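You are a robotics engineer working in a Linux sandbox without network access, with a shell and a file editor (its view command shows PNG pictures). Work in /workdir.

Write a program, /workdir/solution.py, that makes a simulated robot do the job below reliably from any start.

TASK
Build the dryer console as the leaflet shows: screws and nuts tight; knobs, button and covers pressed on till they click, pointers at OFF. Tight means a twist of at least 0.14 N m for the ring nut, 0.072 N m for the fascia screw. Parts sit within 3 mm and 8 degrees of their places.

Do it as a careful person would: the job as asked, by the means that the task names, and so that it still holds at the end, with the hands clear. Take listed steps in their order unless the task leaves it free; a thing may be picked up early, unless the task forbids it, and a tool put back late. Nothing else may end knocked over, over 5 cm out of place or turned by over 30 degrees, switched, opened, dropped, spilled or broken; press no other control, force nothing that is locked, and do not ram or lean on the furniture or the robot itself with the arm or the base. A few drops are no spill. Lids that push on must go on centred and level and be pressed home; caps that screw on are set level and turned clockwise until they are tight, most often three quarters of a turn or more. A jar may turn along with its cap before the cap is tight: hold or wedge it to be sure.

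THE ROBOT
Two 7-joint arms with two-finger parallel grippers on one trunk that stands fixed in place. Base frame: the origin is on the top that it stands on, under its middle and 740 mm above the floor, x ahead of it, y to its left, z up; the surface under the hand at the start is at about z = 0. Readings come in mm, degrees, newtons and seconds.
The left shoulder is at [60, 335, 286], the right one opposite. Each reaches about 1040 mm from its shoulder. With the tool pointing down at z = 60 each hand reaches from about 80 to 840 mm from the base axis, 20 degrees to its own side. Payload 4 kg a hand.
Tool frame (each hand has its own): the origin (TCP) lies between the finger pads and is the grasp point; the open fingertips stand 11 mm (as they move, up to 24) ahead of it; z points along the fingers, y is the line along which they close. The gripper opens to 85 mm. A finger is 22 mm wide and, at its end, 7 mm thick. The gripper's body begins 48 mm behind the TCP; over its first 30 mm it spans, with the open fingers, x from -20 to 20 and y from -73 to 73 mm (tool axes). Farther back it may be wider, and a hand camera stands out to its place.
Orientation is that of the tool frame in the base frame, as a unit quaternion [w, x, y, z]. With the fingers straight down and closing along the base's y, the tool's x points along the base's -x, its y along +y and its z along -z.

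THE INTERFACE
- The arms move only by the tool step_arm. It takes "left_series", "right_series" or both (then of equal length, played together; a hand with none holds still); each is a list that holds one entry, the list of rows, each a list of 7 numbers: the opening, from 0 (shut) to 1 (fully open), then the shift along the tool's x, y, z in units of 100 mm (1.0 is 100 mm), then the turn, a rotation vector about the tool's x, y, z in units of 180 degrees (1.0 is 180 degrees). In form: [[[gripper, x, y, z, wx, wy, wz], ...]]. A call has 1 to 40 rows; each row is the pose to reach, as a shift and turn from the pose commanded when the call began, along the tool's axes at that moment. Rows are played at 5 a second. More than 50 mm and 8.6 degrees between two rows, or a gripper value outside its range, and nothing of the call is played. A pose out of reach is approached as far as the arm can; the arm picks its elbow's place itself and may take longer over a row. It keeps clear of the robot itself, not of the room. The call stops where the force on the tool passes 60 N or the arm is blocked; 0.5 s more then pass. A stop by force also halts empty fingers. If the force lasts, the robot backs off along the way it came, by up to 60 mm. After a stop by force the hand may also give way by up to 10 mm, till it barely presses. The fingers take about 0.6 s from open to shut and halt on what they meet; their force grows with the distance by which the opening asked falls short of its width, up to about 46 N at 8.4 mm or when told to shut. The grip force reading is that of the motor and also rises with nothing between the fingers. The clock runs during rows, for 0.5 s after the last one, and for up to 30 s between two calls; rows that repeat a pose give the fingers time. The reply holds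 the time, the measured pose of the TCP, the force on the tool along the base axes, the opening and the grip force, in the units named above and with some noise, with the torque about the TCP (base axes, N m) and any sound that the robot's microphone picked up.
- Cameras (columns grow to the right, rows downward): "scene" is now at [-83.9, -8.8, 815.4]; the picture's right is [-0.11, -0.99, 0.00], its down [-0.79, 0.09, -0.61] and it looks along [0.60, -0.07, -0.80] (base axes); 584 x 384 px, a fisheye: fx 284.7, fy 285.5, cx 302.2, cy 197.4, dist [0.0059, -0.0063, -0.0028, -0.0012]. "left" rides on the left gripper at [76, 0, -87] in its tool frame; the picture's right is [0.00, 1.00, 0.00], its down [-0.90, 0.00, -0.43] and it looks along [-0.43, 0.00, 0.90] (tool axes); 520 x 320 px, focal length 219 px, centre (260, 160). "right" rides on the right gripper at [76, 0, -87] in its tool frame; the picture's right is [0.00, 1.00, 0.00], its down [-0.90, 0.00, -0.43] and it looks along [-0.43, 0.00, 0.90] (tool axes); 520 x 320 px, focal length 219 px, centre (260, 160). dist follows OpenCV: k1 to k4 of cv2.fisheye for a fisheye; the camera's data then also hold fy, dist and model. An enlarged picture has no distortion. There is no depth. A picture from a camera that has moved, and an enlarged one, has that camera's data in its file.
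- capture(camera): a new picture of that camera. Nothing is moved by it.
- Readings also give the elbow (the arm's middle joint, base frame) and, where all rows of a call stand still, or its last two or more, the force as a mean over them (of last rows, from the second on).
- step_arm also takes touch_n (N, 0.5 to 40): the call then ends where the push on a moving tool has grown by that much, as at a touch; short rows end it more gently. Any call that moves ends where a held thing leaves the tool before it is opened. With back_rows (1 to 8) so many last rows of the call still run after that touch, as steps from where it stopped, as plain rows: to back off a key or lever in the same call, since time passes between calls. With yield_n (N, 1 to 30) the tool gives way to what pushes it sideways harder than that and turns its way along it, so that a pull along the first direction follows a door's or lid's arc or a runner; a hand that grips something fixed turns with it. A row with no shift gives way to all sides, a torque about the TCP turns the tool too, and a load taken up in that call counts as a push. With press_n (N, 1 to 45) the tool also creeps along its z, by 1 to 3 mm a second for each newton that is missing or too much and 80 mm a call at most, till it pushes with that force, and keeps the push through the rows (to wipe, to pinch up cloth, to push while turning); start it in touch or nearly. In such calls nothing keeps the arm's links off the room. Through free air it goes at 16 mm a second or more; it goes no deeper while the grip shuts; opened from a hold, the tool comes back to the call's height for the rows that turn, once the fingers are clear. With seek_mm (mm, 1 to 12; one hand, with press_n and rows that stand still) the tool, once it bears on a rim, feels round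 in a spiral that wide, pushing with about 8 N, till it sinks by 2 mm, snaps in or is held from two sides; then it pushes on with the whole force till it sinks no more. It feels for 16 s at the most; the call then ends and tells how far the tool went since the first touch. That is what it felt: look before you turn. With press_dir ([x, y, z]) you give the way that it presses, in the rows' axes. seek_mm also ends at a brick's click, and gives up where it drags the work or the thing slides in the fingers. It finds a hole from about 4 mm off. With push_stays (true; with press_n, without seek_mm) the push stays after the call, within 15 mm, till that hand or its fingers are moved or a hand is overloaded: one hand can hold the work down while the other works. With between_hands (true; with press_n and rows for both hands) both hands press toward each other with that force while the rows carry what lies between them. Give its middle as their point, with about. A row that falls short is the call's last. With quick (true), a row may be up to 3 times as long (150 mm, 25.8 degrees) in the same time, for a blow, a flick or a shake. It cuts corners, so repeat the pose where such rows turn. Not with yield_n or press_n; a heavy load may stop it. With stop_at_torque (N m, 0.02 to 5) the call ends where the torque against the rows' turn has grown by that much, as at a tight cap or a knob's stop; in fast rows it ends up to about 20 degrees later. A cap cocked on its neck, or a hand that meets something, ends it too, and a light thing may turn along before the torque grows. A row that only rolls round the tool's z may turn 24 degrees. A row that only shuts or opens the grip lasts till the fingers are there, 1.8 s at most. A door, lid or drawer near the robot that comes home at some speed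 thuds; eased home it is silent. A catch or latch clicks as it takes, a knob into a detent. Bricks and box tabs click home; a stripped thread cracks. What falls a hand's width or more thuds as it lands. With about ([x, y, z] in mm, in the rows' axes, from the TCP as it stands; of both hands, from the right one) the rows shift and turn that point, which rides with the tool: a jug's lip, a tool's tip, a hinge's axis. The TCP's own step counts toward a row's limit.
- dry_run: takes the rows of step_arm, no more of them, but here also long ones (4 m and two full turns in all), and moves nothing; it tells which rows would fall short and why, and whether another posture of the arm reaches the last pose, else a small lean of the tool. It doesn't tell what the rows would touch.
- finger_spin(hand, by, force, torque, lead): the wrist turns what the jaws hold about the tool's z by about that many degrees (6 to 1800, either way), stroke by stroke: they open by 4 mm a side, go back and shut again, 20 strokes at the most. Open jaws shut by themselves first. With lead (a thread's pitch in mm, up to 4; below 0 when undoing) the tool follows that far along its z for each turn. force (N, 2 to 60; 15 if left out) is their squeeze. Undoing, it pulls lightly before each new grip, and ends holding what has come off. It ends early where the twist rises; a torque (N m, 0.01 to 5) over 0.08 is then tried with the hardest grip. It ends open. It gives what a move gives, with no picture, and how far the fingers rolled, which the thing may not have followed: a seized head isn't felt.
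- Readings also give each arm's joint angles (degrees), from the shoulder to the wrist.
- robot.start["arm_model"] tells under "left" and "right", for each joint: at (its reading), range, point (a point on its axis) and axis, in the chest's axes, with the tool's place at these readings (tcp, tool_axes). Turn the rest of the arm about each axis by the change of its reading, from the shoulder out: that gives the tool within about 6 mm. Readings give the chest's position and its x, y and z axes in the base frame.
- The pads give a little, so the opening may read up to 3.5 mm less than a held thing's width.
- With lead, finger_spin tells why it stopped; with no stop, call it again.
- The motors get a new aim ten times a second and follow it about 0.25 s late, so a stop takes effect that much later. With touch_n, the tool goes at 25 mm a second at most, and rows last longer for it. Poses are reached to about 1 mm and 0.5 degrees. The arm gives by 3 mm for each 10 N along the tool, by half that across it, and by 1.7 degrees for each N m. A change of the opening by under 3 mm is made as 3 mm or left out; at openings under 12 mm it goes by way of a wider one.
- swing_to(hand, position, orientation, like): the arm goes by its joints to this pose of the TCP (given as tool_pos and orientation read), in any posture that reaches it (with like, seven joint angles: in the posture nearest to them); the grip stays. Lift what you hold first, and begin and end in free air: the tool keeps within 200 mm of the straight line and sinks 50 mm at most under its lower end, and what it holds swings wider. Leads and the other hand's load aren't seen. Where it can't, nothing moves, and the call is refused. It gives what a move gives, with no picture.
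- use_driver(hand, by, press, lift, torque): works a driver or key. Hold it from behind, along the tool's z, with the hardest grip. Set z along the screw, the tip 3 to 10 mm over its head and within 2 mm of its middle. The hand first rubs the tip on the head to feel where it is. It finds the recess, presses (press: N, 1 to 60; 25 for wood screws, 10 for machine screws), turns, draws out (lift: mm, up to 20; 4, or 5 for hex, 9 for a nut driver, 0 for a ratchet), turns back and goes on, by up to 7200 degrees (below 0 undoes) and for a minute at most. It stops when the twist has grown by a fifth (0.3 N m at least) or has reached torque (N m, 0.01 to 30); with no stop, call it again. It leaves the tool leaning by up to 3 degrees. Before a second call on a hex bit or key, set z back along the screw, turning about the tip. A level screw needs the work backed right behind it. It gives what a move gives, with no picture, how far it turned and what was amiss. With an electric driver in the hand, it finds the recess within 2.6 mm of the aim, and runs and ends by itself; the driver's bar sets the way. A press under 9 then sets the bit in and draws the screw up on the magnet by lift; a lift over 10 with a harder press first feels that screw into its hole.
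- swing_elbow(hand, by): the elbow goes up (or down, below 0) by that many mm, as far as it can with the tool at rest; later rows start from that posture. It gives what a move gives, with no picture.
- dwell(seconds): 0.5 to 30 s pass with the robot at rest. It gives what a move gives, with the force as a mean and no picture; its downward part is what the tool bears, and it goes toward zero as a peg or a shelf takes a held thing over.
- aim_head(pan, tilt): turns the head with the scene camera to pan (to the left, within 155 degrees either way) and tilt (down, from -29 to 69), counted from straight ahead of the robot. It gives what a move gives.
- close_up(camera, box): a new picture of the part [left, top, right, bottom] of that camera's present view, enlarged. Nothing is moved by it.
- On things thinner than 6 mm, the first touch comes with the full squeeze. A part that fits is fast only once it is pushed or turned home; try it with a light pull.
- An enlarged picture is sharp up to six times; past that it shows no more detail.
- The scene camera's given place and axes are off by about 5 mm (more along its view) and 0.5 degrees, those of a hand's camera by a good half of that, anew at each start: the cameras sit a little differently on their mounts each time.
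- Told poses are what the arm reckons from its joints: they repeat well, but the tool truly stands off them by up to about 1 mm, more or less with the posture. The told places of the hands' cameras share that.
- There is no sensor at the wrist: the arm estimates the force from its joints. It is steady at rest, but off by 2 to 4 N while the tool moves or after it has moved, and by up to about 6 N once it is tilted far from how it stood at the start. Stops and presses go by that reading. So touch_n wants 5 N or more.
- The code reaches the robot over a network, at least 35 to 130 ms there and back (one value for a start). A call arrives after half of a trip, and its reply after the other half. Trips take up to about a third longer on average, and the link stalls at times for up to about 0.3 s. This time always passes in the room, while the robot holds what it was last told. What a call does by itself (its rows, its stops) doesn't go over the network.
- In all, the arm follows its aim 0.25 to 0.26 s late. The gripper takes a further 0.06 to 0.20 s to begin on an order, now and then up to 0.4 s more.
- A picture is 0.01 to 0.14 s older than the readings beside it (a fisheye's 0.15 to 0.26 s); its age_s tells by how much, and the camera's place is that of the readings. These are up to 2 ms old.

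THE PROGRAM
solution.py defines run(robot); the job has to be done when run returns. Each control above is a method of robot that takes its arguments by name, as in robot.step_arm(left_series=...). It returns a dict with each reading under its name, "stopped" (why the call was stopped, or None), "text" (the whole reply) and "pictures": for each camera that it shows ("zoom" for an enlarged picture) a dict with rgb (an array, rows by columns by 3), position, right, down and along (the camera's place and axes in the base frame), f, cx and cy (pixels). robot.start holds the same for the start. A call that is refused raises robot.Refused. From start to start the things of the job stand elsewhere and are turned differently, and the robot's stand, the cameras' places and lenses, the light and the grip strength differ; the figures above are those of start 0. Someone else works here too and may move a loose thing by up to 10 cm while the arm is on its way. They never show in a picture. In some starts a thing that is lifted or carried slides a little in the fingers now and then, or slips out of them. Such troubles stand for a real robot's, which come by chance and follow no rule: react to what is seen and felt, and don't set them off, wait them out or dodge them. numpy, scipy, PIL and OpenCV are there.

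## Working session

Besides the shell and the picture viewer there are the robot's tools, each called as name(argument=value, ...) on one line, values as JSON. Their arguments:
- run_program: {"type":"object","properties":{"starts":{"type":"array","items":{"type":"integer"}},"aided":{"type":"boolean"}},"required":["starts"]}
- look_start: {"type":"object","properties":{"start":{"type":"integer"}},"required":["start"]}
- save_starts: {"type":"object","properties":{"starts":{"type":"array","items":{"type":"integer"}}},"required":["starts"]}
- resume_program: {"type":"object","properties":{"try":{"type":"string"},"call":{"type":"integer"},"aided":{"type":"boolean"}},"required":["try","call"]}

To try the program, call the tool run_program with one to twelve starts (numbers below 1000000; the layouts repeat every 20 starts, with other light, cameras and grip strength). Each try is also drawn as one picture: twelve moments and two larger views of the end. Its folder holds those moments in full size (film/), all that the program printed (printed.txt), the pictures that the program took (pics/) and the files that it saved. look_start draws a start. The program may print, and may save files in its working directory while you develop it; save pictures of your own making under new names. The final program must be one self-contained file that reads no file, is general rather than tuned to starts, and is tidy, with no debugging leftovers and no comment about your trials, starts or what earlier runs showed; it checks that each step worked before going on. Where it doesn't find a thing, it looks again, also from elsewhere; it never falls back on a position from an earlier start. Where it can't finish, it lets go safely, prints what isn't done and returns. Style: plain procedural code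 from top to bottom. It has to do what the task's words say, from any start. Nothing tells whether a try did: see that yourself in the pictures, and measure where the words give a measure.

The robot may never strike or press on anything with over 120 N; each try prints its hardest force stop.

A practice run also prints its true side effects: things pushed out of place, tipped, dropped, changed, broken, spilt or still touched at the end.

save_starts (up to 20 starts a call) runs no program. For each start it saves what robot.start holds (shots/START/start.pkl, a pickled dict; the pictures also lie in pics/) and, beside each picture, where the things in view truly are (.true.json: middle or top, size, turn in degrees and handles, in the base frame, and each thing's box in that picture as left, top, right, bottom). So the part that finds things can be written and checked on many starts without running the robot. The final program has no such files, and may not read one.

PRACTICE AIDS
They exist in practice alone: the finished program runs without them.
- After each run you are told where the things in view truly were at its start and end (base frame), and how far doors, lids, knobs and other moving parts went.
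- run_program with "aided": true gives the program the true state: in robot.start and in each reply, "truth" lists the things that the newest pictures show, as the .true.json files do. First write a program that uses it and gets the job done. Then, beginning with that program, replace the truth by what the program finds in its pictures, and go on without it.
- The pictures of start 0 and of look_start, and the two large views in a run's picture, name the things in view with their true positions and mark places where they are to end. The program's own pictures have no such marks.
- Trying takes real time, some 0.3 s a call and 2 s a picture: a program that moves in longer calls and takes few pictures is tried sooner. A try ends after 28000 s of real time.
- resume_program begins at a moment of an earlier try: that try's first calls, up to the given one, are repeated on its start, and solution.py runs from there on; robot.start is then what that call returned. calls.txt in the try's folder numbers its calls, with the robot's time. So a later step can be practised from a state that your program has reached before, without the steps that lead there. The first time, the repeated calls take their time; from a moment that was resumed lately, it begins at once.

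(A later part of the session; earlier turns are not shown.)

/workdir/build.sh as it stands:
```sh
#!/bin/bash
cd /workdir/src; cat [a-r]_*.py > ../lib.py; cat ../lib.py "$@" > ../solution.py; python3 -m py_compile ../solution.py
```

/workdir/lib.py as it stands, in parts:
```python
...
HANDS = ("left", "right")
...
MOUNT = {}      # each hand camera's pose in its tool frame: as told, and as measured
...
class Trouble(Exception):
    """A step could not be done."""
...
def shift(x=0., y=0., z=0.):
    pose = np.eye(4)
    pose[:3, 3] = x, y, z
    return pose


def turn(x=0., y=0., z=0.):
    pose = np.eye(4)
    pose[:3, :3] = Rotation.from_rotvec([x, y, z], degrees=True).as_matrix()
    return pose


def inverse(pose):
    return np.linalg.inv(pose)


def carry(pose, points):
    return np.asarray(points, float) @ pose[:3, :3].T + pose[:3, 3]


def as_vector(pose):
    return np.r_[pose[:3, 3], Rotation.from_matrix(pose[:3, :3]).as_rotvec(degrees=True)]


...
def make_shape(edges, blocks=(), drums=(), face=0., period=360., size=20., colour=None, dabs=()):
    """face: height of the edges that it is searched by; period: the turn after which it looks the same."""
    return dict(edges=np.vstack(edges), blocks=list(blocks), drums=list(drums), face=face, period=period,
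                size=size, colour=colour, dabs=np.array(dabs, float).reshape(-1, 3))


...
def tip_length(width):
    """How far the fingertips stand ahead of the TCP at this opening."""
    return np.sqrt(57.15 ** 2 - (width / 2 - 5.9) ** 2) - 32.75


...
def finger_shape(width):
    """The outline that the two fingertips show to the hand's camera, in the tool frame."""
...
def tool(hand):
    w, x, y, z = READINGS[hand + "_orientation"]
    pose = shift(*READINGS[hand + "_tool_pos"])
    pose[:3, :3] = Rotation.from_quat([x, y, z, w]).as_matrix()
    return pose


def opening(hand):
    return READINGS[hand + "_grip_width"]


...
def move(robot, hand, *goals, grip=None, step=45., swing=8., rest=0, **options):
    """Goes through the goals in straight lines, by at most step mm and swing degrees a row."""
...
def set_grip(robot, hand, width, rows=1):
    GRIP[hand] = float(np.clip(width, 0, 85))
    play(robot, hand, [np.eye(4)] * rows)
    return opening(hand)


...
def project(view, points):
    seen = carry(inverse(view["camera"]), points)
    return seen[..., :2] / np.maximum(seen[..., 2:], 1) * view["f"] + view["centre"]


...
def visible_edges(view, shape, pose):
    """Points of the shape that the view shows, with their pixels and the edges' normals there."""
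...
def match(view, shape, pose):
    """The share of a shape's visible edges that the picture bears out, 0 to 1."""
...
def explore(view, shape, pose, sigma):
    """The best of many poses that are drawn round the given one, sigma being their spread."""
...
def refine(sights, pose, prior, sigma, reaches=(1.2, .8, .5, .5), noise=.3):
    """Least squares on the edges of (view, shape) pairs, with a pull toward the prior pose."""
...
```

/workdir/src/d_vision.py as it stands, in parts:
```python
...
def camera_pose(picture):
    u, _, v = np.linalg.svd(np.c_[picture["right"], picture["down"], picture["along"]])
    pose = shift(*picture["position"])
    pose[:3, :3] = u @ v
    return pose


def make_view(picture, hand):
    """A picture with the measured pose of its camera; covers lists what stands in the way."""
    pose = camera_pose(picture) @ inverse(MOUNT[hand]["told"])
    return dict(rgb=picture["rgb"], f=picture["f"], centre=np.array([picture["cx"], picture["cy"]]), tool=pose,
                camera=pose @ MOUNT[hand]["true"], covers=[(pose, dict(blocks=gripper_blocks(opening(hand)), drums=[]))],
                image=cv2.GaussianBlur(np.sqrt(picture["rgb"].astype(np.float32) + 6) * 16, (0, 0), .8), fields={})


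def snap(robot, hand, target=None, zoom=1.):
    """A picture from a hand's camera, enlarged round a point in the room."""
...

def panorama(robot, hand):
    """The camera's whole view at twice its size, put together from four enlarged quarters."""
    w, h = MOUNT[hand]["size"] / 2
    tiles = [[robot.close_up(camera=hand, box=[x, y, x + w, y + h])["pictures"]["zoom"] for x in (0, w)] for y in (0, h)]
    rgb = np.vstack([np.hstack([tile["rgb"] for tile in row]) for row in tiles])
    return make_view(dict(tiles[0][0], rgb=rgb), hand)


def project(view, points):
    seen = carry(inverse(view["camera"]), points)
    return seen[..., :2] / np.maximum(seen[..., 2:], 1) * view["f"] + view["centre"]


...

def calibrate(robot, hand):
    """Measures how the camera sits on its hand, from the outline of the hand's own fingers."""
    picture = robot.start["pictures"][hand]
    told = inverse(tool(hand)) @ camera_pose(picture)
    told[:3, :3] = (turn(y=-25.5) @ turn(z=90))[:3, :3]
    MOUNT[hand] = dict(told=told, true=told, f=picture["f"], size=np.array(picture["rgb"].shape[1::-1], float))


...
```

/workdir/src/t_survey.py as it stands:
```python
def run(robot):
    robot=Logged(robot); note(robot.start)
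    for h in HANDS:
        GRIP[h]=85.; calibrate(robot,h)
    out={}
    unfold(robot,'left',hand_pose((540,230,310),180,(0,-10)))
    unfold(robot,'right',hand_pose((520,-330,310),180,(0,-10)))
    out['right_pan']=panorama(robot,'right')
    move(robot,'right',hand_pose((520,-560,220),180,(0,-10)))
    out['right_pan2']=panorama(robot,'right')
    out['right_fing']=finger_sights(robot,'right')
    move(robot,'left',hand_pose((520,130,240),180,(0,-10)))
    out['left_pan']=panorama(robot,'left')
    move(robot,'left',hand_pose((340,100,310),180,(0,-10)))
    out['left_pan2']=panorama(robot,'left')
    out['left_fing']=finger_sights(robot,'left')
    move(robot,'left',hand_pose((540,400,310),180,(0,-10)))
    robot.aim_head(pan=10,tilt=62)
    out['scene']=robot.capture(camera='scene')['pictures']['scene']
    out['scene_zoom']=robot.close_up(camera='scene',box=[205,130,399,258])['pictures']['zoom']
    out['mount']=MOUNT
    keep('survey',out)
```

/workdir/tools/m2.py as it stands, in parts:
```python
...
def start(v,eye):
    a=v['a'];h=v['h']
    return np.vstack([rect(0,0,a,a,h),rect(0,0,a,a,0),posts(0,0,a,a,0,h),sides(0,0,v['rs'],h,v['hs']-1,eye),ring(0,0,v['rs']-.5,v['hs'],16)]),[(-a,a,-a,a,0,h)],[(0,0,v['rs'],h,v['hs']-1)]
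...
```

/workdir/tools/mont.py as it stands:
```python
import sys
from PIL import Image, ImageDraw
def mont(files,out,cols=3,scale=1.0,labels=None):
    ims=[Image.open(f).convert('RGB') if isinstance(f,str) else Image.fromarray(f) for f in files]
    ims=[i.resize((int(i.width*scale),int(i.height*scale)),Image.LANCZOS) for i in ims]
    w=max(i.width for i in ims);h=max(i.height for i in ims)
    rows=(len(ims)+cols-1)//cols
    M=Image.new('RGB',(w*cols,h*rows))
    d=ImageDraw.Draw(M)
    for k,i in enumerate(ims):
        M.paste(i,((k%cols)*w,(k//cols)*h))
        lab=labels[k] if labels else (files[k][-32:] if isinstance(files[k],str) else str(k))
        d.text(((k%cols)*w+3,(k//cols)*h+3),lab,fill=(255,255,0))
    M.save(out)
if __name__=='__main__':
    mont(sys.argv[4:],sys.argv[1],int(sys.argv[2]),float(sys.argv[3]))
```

View /workdir/start0/pics/000_scene.png

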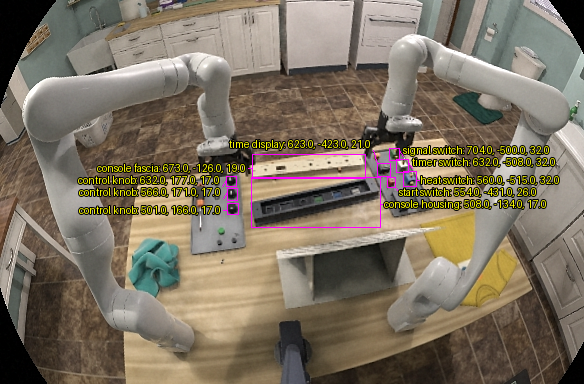

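```bash
cd /workdir && cat > tools/sv.py <<'EOF'
import sys,pickle,glob,json
sys.path.insert(0,'/workdir'); sys.path.insert(0,'/workdir/tools')
import numpy as np, cv2
from mont import mont
def load(n):
    return pickle.load(open(glob.glob(f'/workdir/runs/0[01][09]_start{n}/survey.pkl')[0],'rb'))
def truth(n):
    out=[]
    for f in glob.glob(f'/workdir/shots/{n}/pics/000_*.true.json'):
        for t in json.load(open(f))['things']:
            if not any(o['name']==t['name'] and np.linalg.norm(np.array(o['centre'])-t['centre'])<2 for o in out): out.append(t)
    return out
EOF
python3 -c "
import sys; sys.path.insert(0,'tools')
from sv import *
S=load(0)
mont([S[k]['rgb'] for k in ('right_pan','right_pan2','left_pan','left_pan2')],'view/a.png',2,.9)
"
```

```text
(no output)
```

View /workdir/view/a.png

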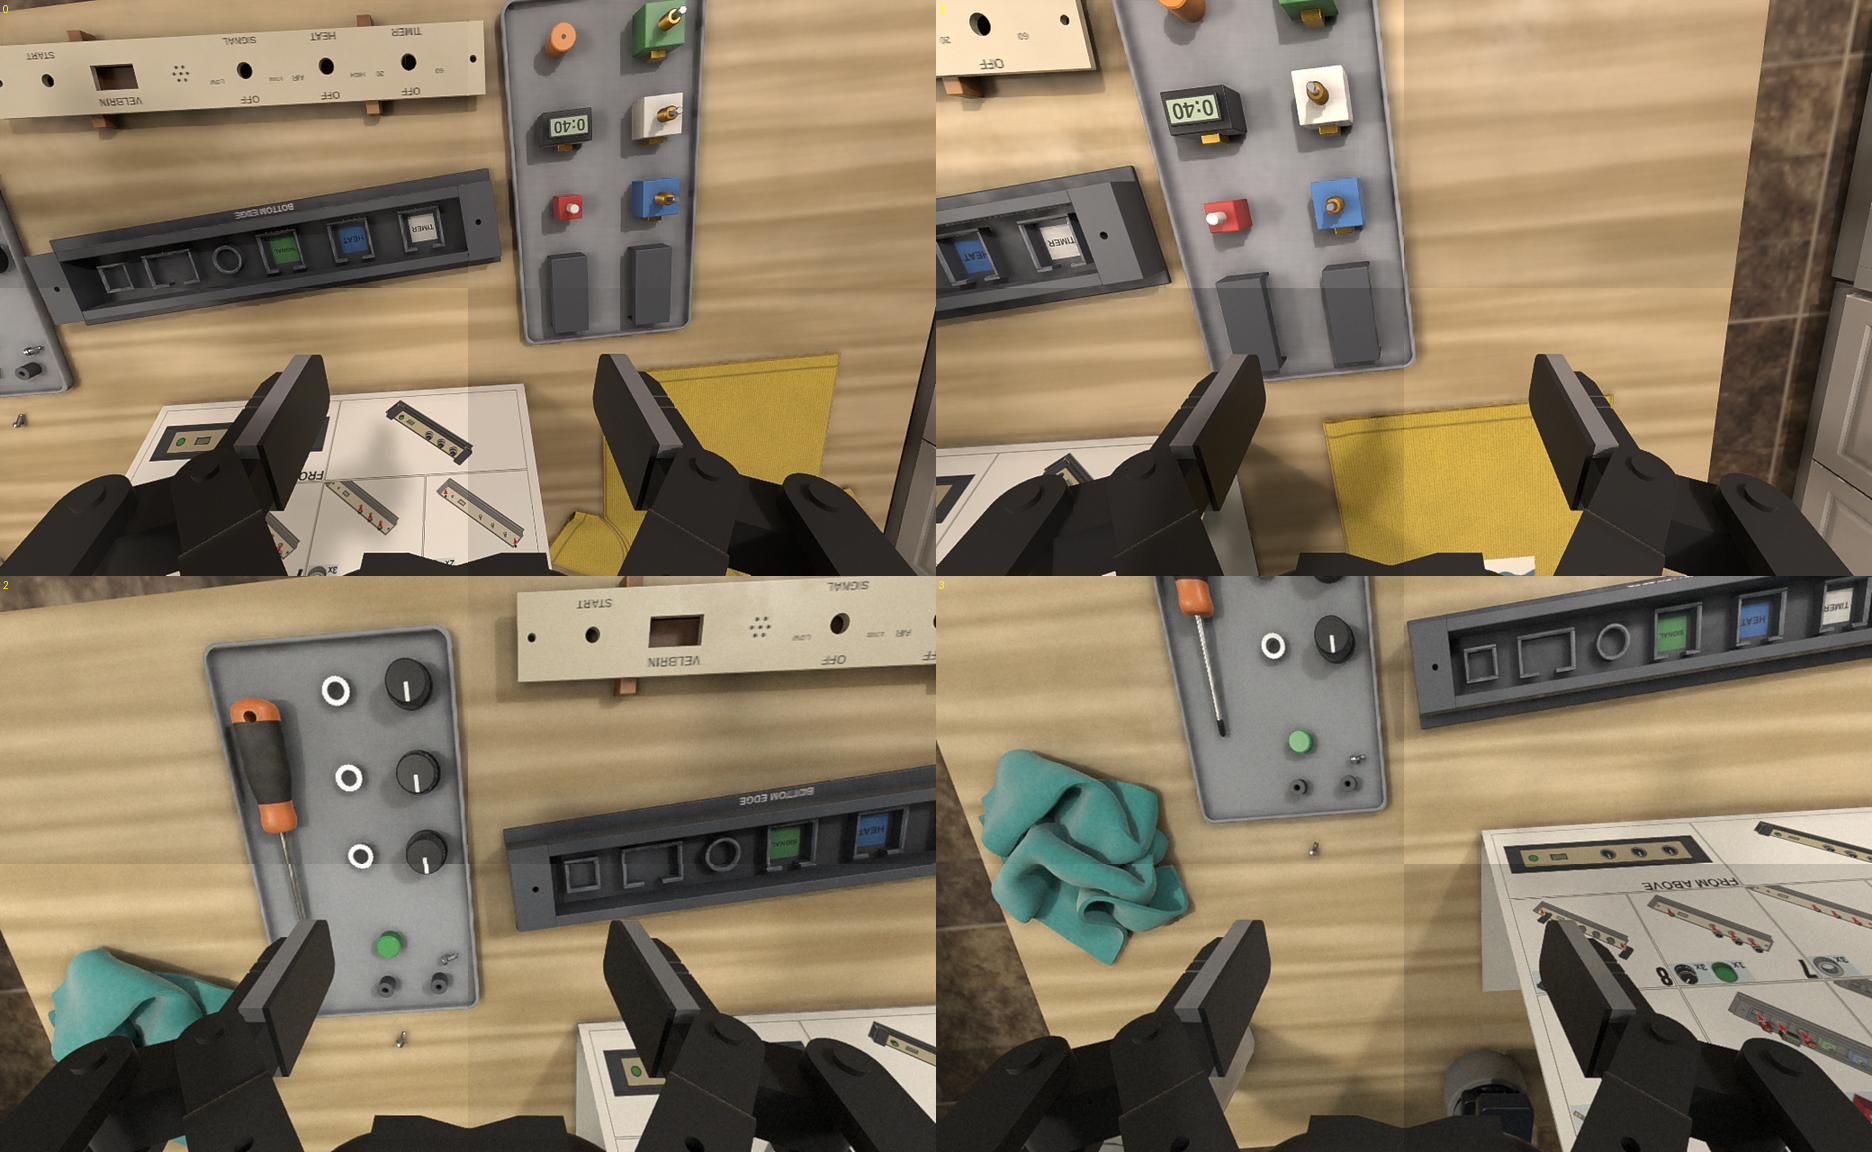

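```bash
cd /workdir && ./build.sh z_dev.py t_survey.py && cat >> tools/sv.py <<'EOF'
import lib
from lib import *
def revive(v):
    v['image']=cv2.GaussianBlur(np.sqrt(v["rgb"].astype(np.float32) + 6) * 16, (0, 0), .8); v['fields']={}
    return v
def draw(view,items,scale=1):
    im=cv2.resize(view['rgb'],None,fx=scale,fy=scale,interpolation=cv2.INTER_CUBIC).copy()
    for shape,pose,col in items:
        _,px,_=visible_edges(view,shape,pose)
        for p in px: cv2.circle(im,tuple(int(x) for x in ((p*scale-.5)*16).round()),10,col,-1,cv2.LINE_AA,4)
    return im
def crop(view,im,point,half,scale=1,out=None):
    p=project(view,np.array(point,float))*scale
    c=cv2.getRectSubPix(im,(int(2*half*scale),int(2*half*scale)),(float(p[0]),float(p[1])))
    return c if out is None else cv2.resize(c,(out,out),interpolation=cv2.INTER_CUBIC)
EOF
cat > /tmp/t1.py <<'EOF'
import sys; sys.path.insert(0,'/workdir/tools')
from sv import *
import time
np.set_printoptions(precision=2,suppress=True,linewidth=150)
ims=[]
for n in range(20):
    S=load(n)
    for h in HANDS:
        sights=[(revive(v),s) for v,s in S[h+'_fing']]
        t=time.time()
        sig=[3,3,3,.3,.3,.3]
        T=explore(*sights[0],np.eye(4),[2,2,2,.01,.01,.01])
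        T=refine(sights,T,np.eye(4),sig,reaches=(1.2,.8,.5,.3,.2,.2),noise=.1)
        print(n,h,as_vector(T),[round(match(v,s,T),2) for v,s in sights],round(time.time()-t,2))
        if n in (0,7): ims+=[draw(v,[(s,T,(255,0,0))]) for v,s in sights]
mont(ims,'/workdir/view/a.png',4,.9)
EOF
python3 /tmp/t1.py; python3 -c "
import pickle,numpy as np
print(pickle.load(open('/workdir/view/M.pkl','rb')),pickle.load(open('/workdir/view/ML.pkl','rb')))"
```

```text
0 left [ 0.81 -2.89  0.33 -0.09  0.07  0.1 ] [0.9, 0.91] 0.1
0 right [-1.87  1.14  3.56  0.22  0.   -0.07] [0.91, 0.85] 0.08
1 left [ 0.9  -1.01 -2.52  0.37  0.16  0.12] [0.91, 0.85] 0.07
1 right [ 0.78  0.89  6.45 -0.   -0.34 -0.37] [0.81, 0.86] 0.09
2 left [ 3.91 -0.26 -0.84  0.18 -0.14 -0.25] [0.9, 0.84] 0.07
2 right [-0.31  0.88 -4.67 -0.17  0.1  -0.06] [0.91, 0.79] 0.07
3 left [-0.54 -0.35 -1.48 -0.27 -0.02  0.07] [0.89, 0.8] 0.07
3 right [ 0.9  -1.87 -0.95  0.04 -0.07  0.19] [0.87, 0.91] 0.07
4 left [ 3.65  1.35 -2.94 -0.12 -0.07 -0.  ] [0.94, 0.9] 0.08
4 right [ 2.34  1.19 -1.42 -0.11  0.13  0.34] [0.75, 0.78] 0.08
5 left [ 1.72  1.68  2.94  0.19 -0.08  0.23] [0.95, 0.87] 0.08
5 right [ 1.07 -0.32 -2.78  0.23 -0.19 -0.04] [0.94, 0.87] 0.08
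6 left [ 1.14  2.19 -3.31  0.02  0.05 -0.24] [0.91, 0.93] 0.07
6 right [ 0.74 -2.6   0.29 -0.16 -0.17  0.08] [0.82, 0.88] 0.08
7 left [ 3.44 -0.6  -4.68  0.17  0.2   0.11] [0.94, 0.93] 0.07
7 right [-0.74  1.98 -1.71  0.24  0.04 -0.17] [0.93, 0.91] 0.07
8 left [-0.36 -0.44  6.9  -0.14  0.06  0.05] [0.93, 0.93] 0.07
8 right [ 0.43 -2.46 -4.9   0.19 -0.09  0.35] [0.93, 0.87] 0.08
9 left [-2.72  0.92 -4.32  0.24  0.13  0.02] [0.93, 0.92] 0.07
9 right [-1.55  0.3   4.64 -0.4  -0.11  0.07] [0.8, 0.82] 0.08
10 left [ 0.39  0.54 -0.07  0.55 -0.31 -0.08] [0.95, 0.87] 0.07
10 right [ 0.44  2.33 -0.85  0.   -0.09  0.18] [0.91, 0.88] 0.08
11 left [-2.51  2.1  -4.99  0.09  0.08  0.03] [0.91, 0.89] 0.07
11 right [-1.16  1.39  1.11  0.12 -0.2  -0.15] [0.88, 0.81] 0.07
12 left [-1.56  1.21 -7.35  0.3  -0.05  0.08] [0.93, 0.92] 0.07
12 right [ 0.61 -1.63  3.    0.41  0.04  0.23] [0.86, 0.77] 0.07
13 left [-1.72  1.34 -0.92  0.28  0.1  -0.23] [0.89, 0.92] 0.07
13 right [-2.53 -0.58 -0.8  -0.23 -0.09 -0.07] [0.82, 0.83] 0.08
14 left [-1.17  0.56 -2.05  0.13 -0.06  0.15] [0.86, 0.92] 0.07
14 right [-1.99  0.61  1.42  0.26  0.04 -0.03] [0.92, 0.82] 0.07
15 left [ 1.67 -1.61 -1.71  0.01 -0.24 -0.2 ] [0.94, 0.91] 0.07
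15 right [-1.3  -1.1   6.11 -0.34 -0.    0.1 ] [0.87, 0.73] 0.08
16 left [ 2.38 -0.23  4.41 -0.06 -0.   -0.46] [0.92, 0.91] 0.07
16 right [ 0.86  0.73 -2.95  0.09 -0.05  0.06] [0.82, 0.91] 0.07
17 left [-0.67  1.15 -5.8   0.14 -0.07  0.01] [0.95, 0.89] 0.07
17 right [-1.18  1.73 -2.53  0.35  0.29  0.04] [0.91, 0.75] 0.07
18 left [ 0.73 -0.89 -6.65  0.1   0.05 -0.09] [0.94, 0.88] 0.07
18 right [-1.38 -3.43  0.85 -0.11 -0.24  0.09] [0.85, 0.88] 0.07
19 left [-1.23  4.79  2.16  1.63 -0.71 -0.04] [0.72, 0.24] 0.07
19 right [ 0.3  -0.1  -0.42 -0.32  0.03  0.29] [0.94, 0.81] 0.07
{'mtx': np.float64(2.118405174912074), 'mrx': np.float64(-0.4778348550897193), 'mty': np.float64(-2.68227182555191), 'mry': np.float64(0.03967338521011437), 'mtz': np.float64(-3.1509693142798665), 'mrz': np.float64(-0.024913944879451262)} {'mtx': np.float64(-0.6780044855207407), 'mrx': np.float64(-0.010662281556267), 'mty': np.float64(1.9801911454927268), 'mry': np.float64(-0.15841318724326775), 'mtz': np.float64(-0.2641207386100506), 'mrz': np.float64(-0.067189246287293)}
```

View /workdir/view/a.png

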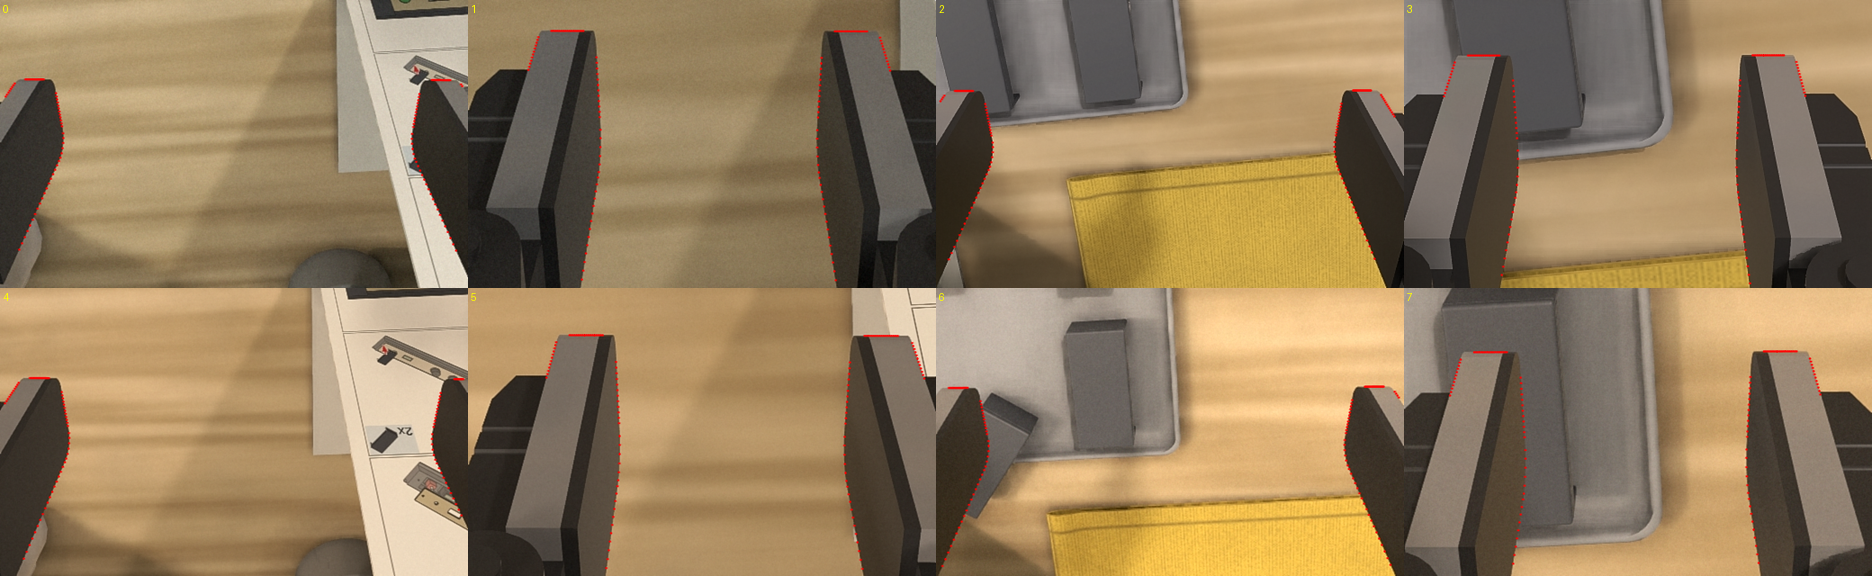

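```bash
cd /workdir && python3 -c "
import sys; sys.path.insert(0,'tools')
from sv import *
ims=[];lab=[]
for n in range(20):
    S=load(n)
    v=S['right_pan2']
    ims.append(v['rgb'][0:480,100:740]);lab.append(str(n))
mont(ims,'view/a.png',5,.6,lab)
"; cat runs/009_start7/printed.txt | head -20; ls runs/009_start7
```

```text
calls.txt
film
film.png
log.txt
pics
printed.txt
solution.py
survey.pkl
```

View /workdir/view/a.png

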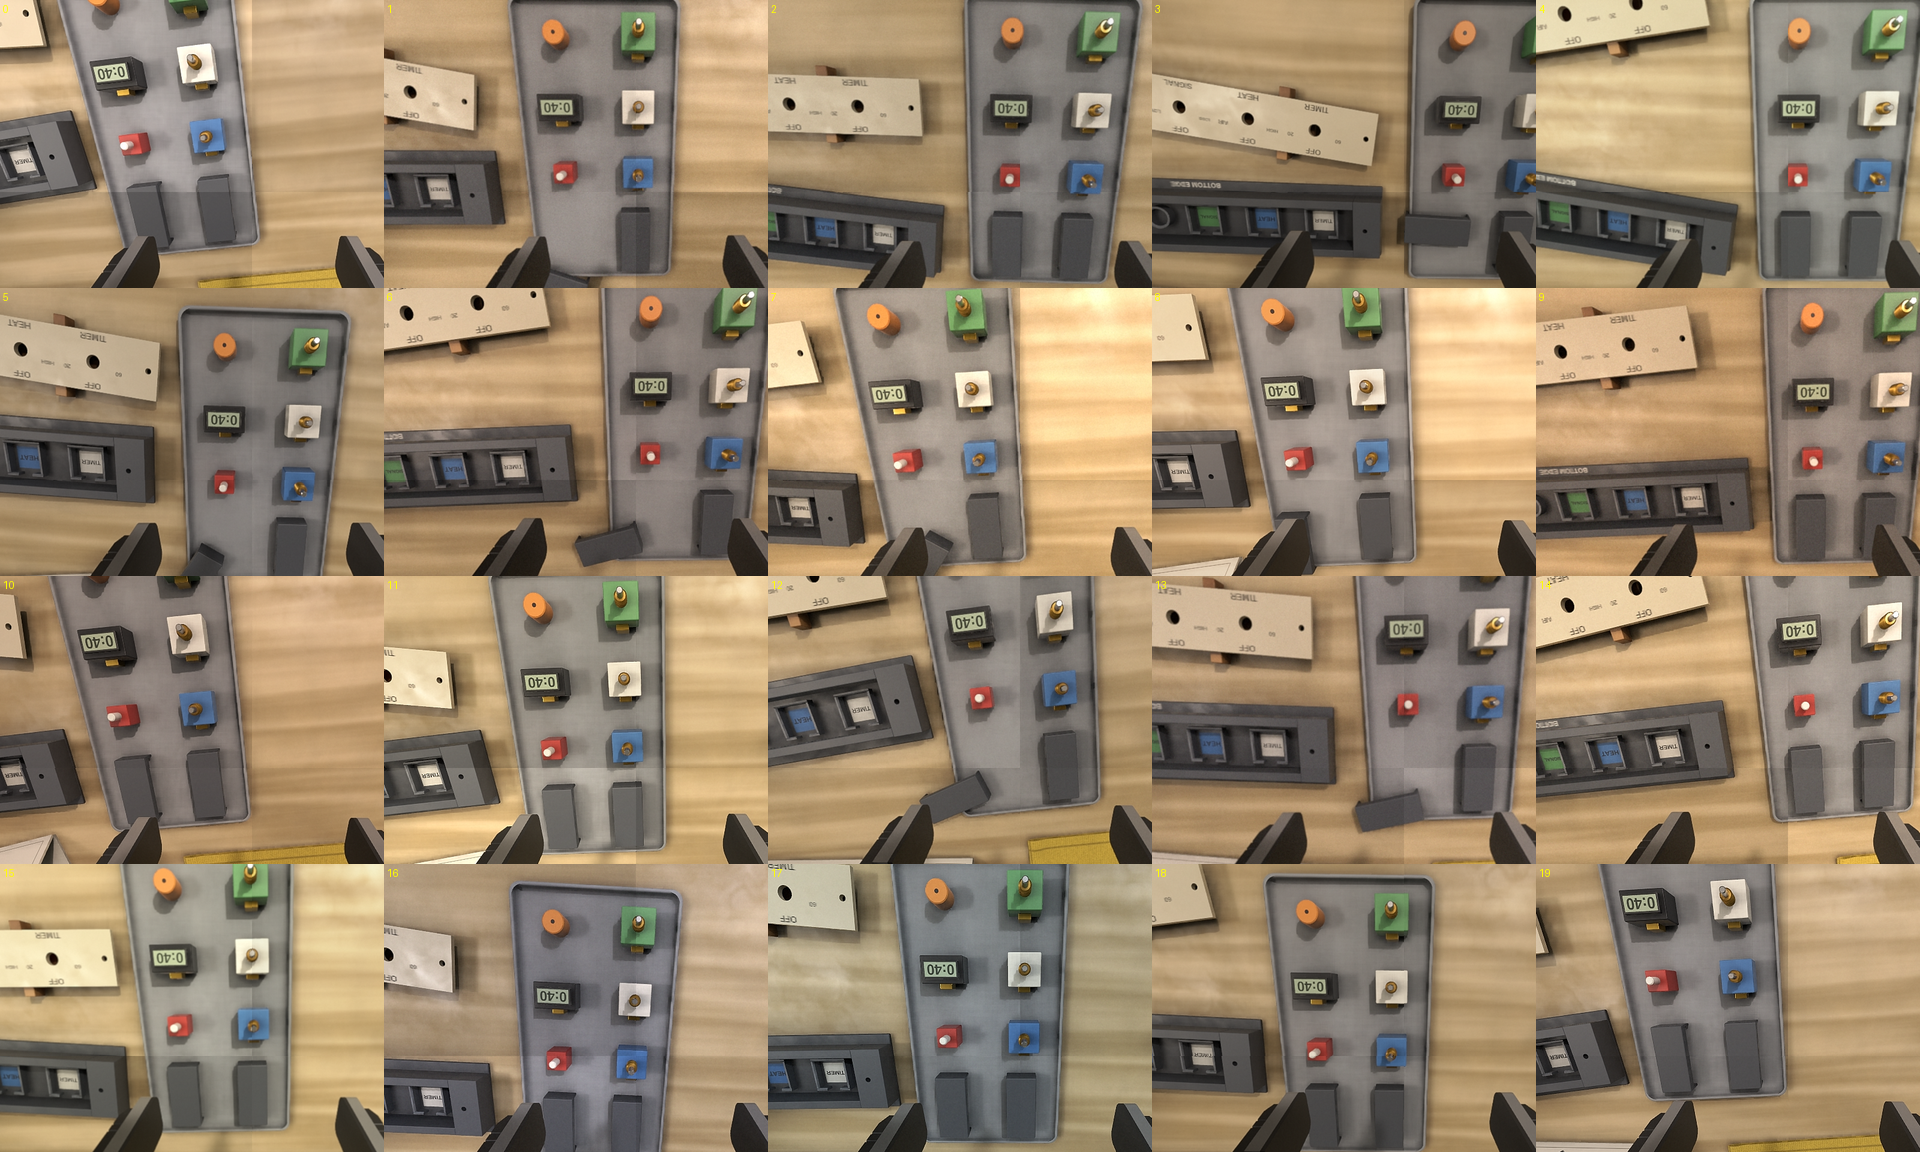

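```bash
cd /workdir && python3 -c "
import sys; sys.path.insert(0,'tools')
from sv import *
ims=[];lab=[]
for n in (1,3,5,6,7,8,12,13):
    S=load(n)
    st=pickle.load(open(f'shots/{n}/start.pkl','rb'))
    ims.append(st['pictures']['right']['rgb']);lab.append(str(n)+' start')
    ims.append(cv2.resize(S['right_pan']['rgb'],(520,320),interpolation=cv2.INTER_AREA));lab.append(str(n)+' pan')
    print(n,[(t['centre'],t['yaw'],t['tilt']) for t in truth(n) if t['name']=='end cover'], st['right_tool_pos'])
mont(ims,'view/a.png',4,.9,lab)
"
```

```text
1 [([435.0, -561.0, 15.0], 90.0, 0)] [457.6, -377.8, 335.1]
3 [] [482.5, -515.3, 309.2]
5 [] [430.8, -454.8, 250.9]
6 [] [398.3, -461.7, 297.5]
7 [([438.0, -518.0, 15.0], 93.0, 0)] [453.4, -299.9, 277.4]
8 [] [417.8, -347.8, 301.1]
12 [([496.0, -608.0, 15.0], 96.0, 0)] [421.0, -424.8, 282.9]
13 [([487.0, -653.0, 15.0], 92.0, 0)] [488.0, -535.6, 252.7]
```

View /workdir/view/a.png

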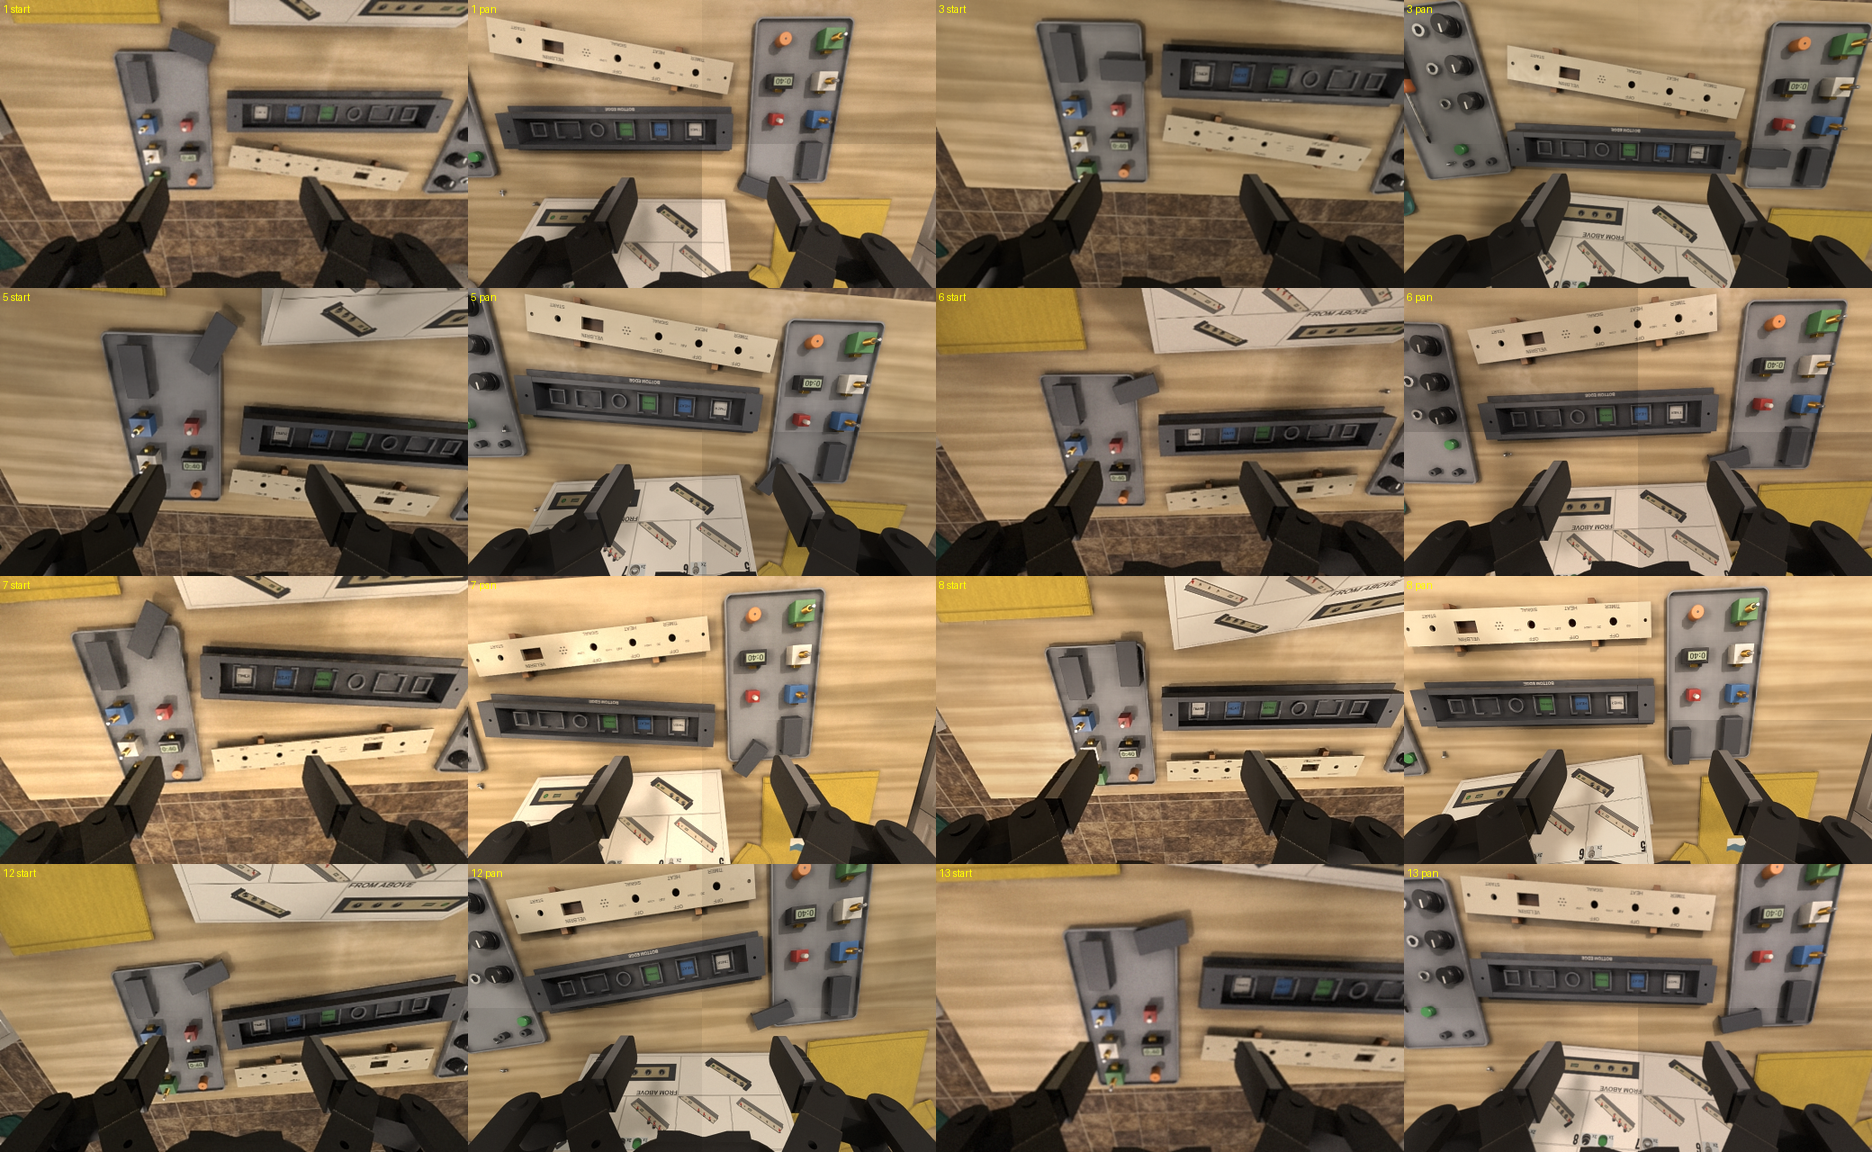

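```bash
cd /workdir && python3 - <<'EOF'
import re
s=open('src/d_vision.py').read()
old=s[s.index('def panorama('):s.index('def project(')]
new='''def stitch(first, second):
    """Sets one picture beside another, evened out in exposure."""
    gain = np.median((first[:, -1] + 1.) / (second[:, 0] + 1.), axis=0)
    return np.hstack([first / np.sqrt(gain), second * np.sqrt(gain)])


def panorama(robot, hand):
    """The camera's whole view at twice its size, put together from four enlarged quarters."""
    w, h = MOUNT[hand]["size"] / 2
    tiles = [robot.close_up(camera=hand, box=[x, y, x + w, y + h])["pictures"]["zoom"] for y in (0, h) for x in (0, w)]
    top, bottom = (stitch(a["rgb"], b["rgb"]).transpose(1, 0, 2) for a, b in (tiles[:2], tiles[2:]))
    rgb = np.clip(stitch(top, bottom).transpose(1, 0, 2), 0, 255).astype(np.uint8, order="C")
    return make_view(dict(tiles[0], rgb=rgb), hand)


'''
s=s.replace(old,new)
old=s[s.index('def calibrate('):]
new='''def finger_sight(robot, hand, width, zoom):
    """A picture of the fingertips, and their outline in the frame of the camera as it is told."""
    width = set_grip(robot, hand, width, 2) if abs(width - opening(hand)) > 1 else opening(hand)
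    view = snap(robot, hand, carry(tool(hand), [0, 0, tip_length(width) - 8]), zoom)
    view.update(camera=np.eye(4), covers=[])
    edges, back = finger_shape(width)["edges"], inverse(MOUNT[hand]["told"])
    return view, make_shape([np.c_[carry(back, edges[:, :3]), edges[:, 3:] @ back[:3, :3].T]])


def fit_fingers(sights):
    """The error in a camera's mounting, and how well the fingers' outline then matches."""
    results = []
    for depth in (-9, -6, -3, 0, 3, 6, 9):
        error = explore(*sights[-1], shift(z=depth), [2.5, 2.5, 1.5, .01, .01, .01])
        error = refine(sights, error, np.eye(4), [2, 2, 4, .3, .3, .3], (1.2, .8, .5, .3, .2, .2), .1)
        results.append((min(match(view, shape, error) for view, shape in sights), error))
    return max(results, key=lambda result: result[0])


def mount_as_told(robot, hand):
    picture = robot.start["pictures"][hand]
    told = inverse(tool(hand)) @ camera_pose(picture)
    told[:3, :3] = (turn(y=-25.5) @ turn(z=90))[:3, :3]
    MOUNT[hand] = dict(told=told, true=told, f=picture["f"], size=np.array(picture["rgb"].shape[1::-1], float))


def calibrate(robot, hand):
    """Measures how the camera sits on its hand, from the outline of the hand's own fingers."""
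    for attempt in range(4):
        quality, error = fit_fingers([finger_sight(robot, hand, 85, 2.6), finger_sight(robot, hand, 30, 5.)])
        if quality > .55:
            MOUNT[hand]["true"] = MOUNT[hand]["told"] @ inverse(error)
            return
        move(robot, hand, shift(x=40) @ tool(hand) @ turn(z=20))
    raise Trouble(f"the {hand} camera doesn't show its fingers")
'''
s=s.replace(old,new)
open('src/d_vision.py','w').write(s)
EOF
./build.sh z_dev.py
cat > /tmp/t2.py <<'EOF'
import sys; sys.path.insert(0,'/workdir/tools')
from sv import *
np.set_printoptions(precision=2,suppress=True,linewidth=150)
out={}
for n in range(20):
    S=load(n); o={}
    for h in HANDS:
        q,T=fit_fingers([(revive(v),s) for v,s in S[h+'_fing']])
        if q<.78 or n==19: print(n,h,round(q,2),as_vector(T))
        true=S['mount'][h]['told']@inverse(T)
        for k in (h+'_pan',h+'_pan2'):
            v=S[k]; r=v['rgb']; H,W=r.shape[0]//2,r.shape[1]//2
            top,bot=(stitch(r[y:y+H,:W],r[y:y+H,W:]).transpose(1,0,2) for y in (0,H))
            v['rgb']=np.clip(stitch(top,bot).transpose(1,0,2),0,255).astype(np.uint8,order='C')
            v['camera']=v['tool']@true; v.pop('image',None); v.pop('fields',None)
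            o[k]=v
    out[n]=o
pickle.dump(out,open('/workdir/view/pans.pkl','wb'))
mont([out[0][k]['rgb'] for k in out[0]],'/workdir/view/a.png',2,.6)
EOF
python3 /tmp/t2.py
```

```text
2 right 0.26 [-0.43 -2.11  2.82  0.23  0.38  0.31]
4 right 0.75 [ 2.32  1.18 -1.41 -0.12  0.14  0.33]
9 right 0.33 [-3.   -1.29 11.04  0.6   0.12 -0.85]
12 right 0.33 [ 0.68  1.8  -4.35  0.41  0.03  0.3 ]
15 right 0.73 [-1.29 -1.11  6.11 -0.34 -0.01  0.11]
17 right 0.16 [-2.87 -6.5  -8.44  0.3   0.78  1.08]
19 left 0.87 [ 0.    0.35 -3.9  -0.03 -0.17 -0.04]
19 right 0.81 [ 0.3  -0.1  -0.42 -0.33  0.03  0.29]
```

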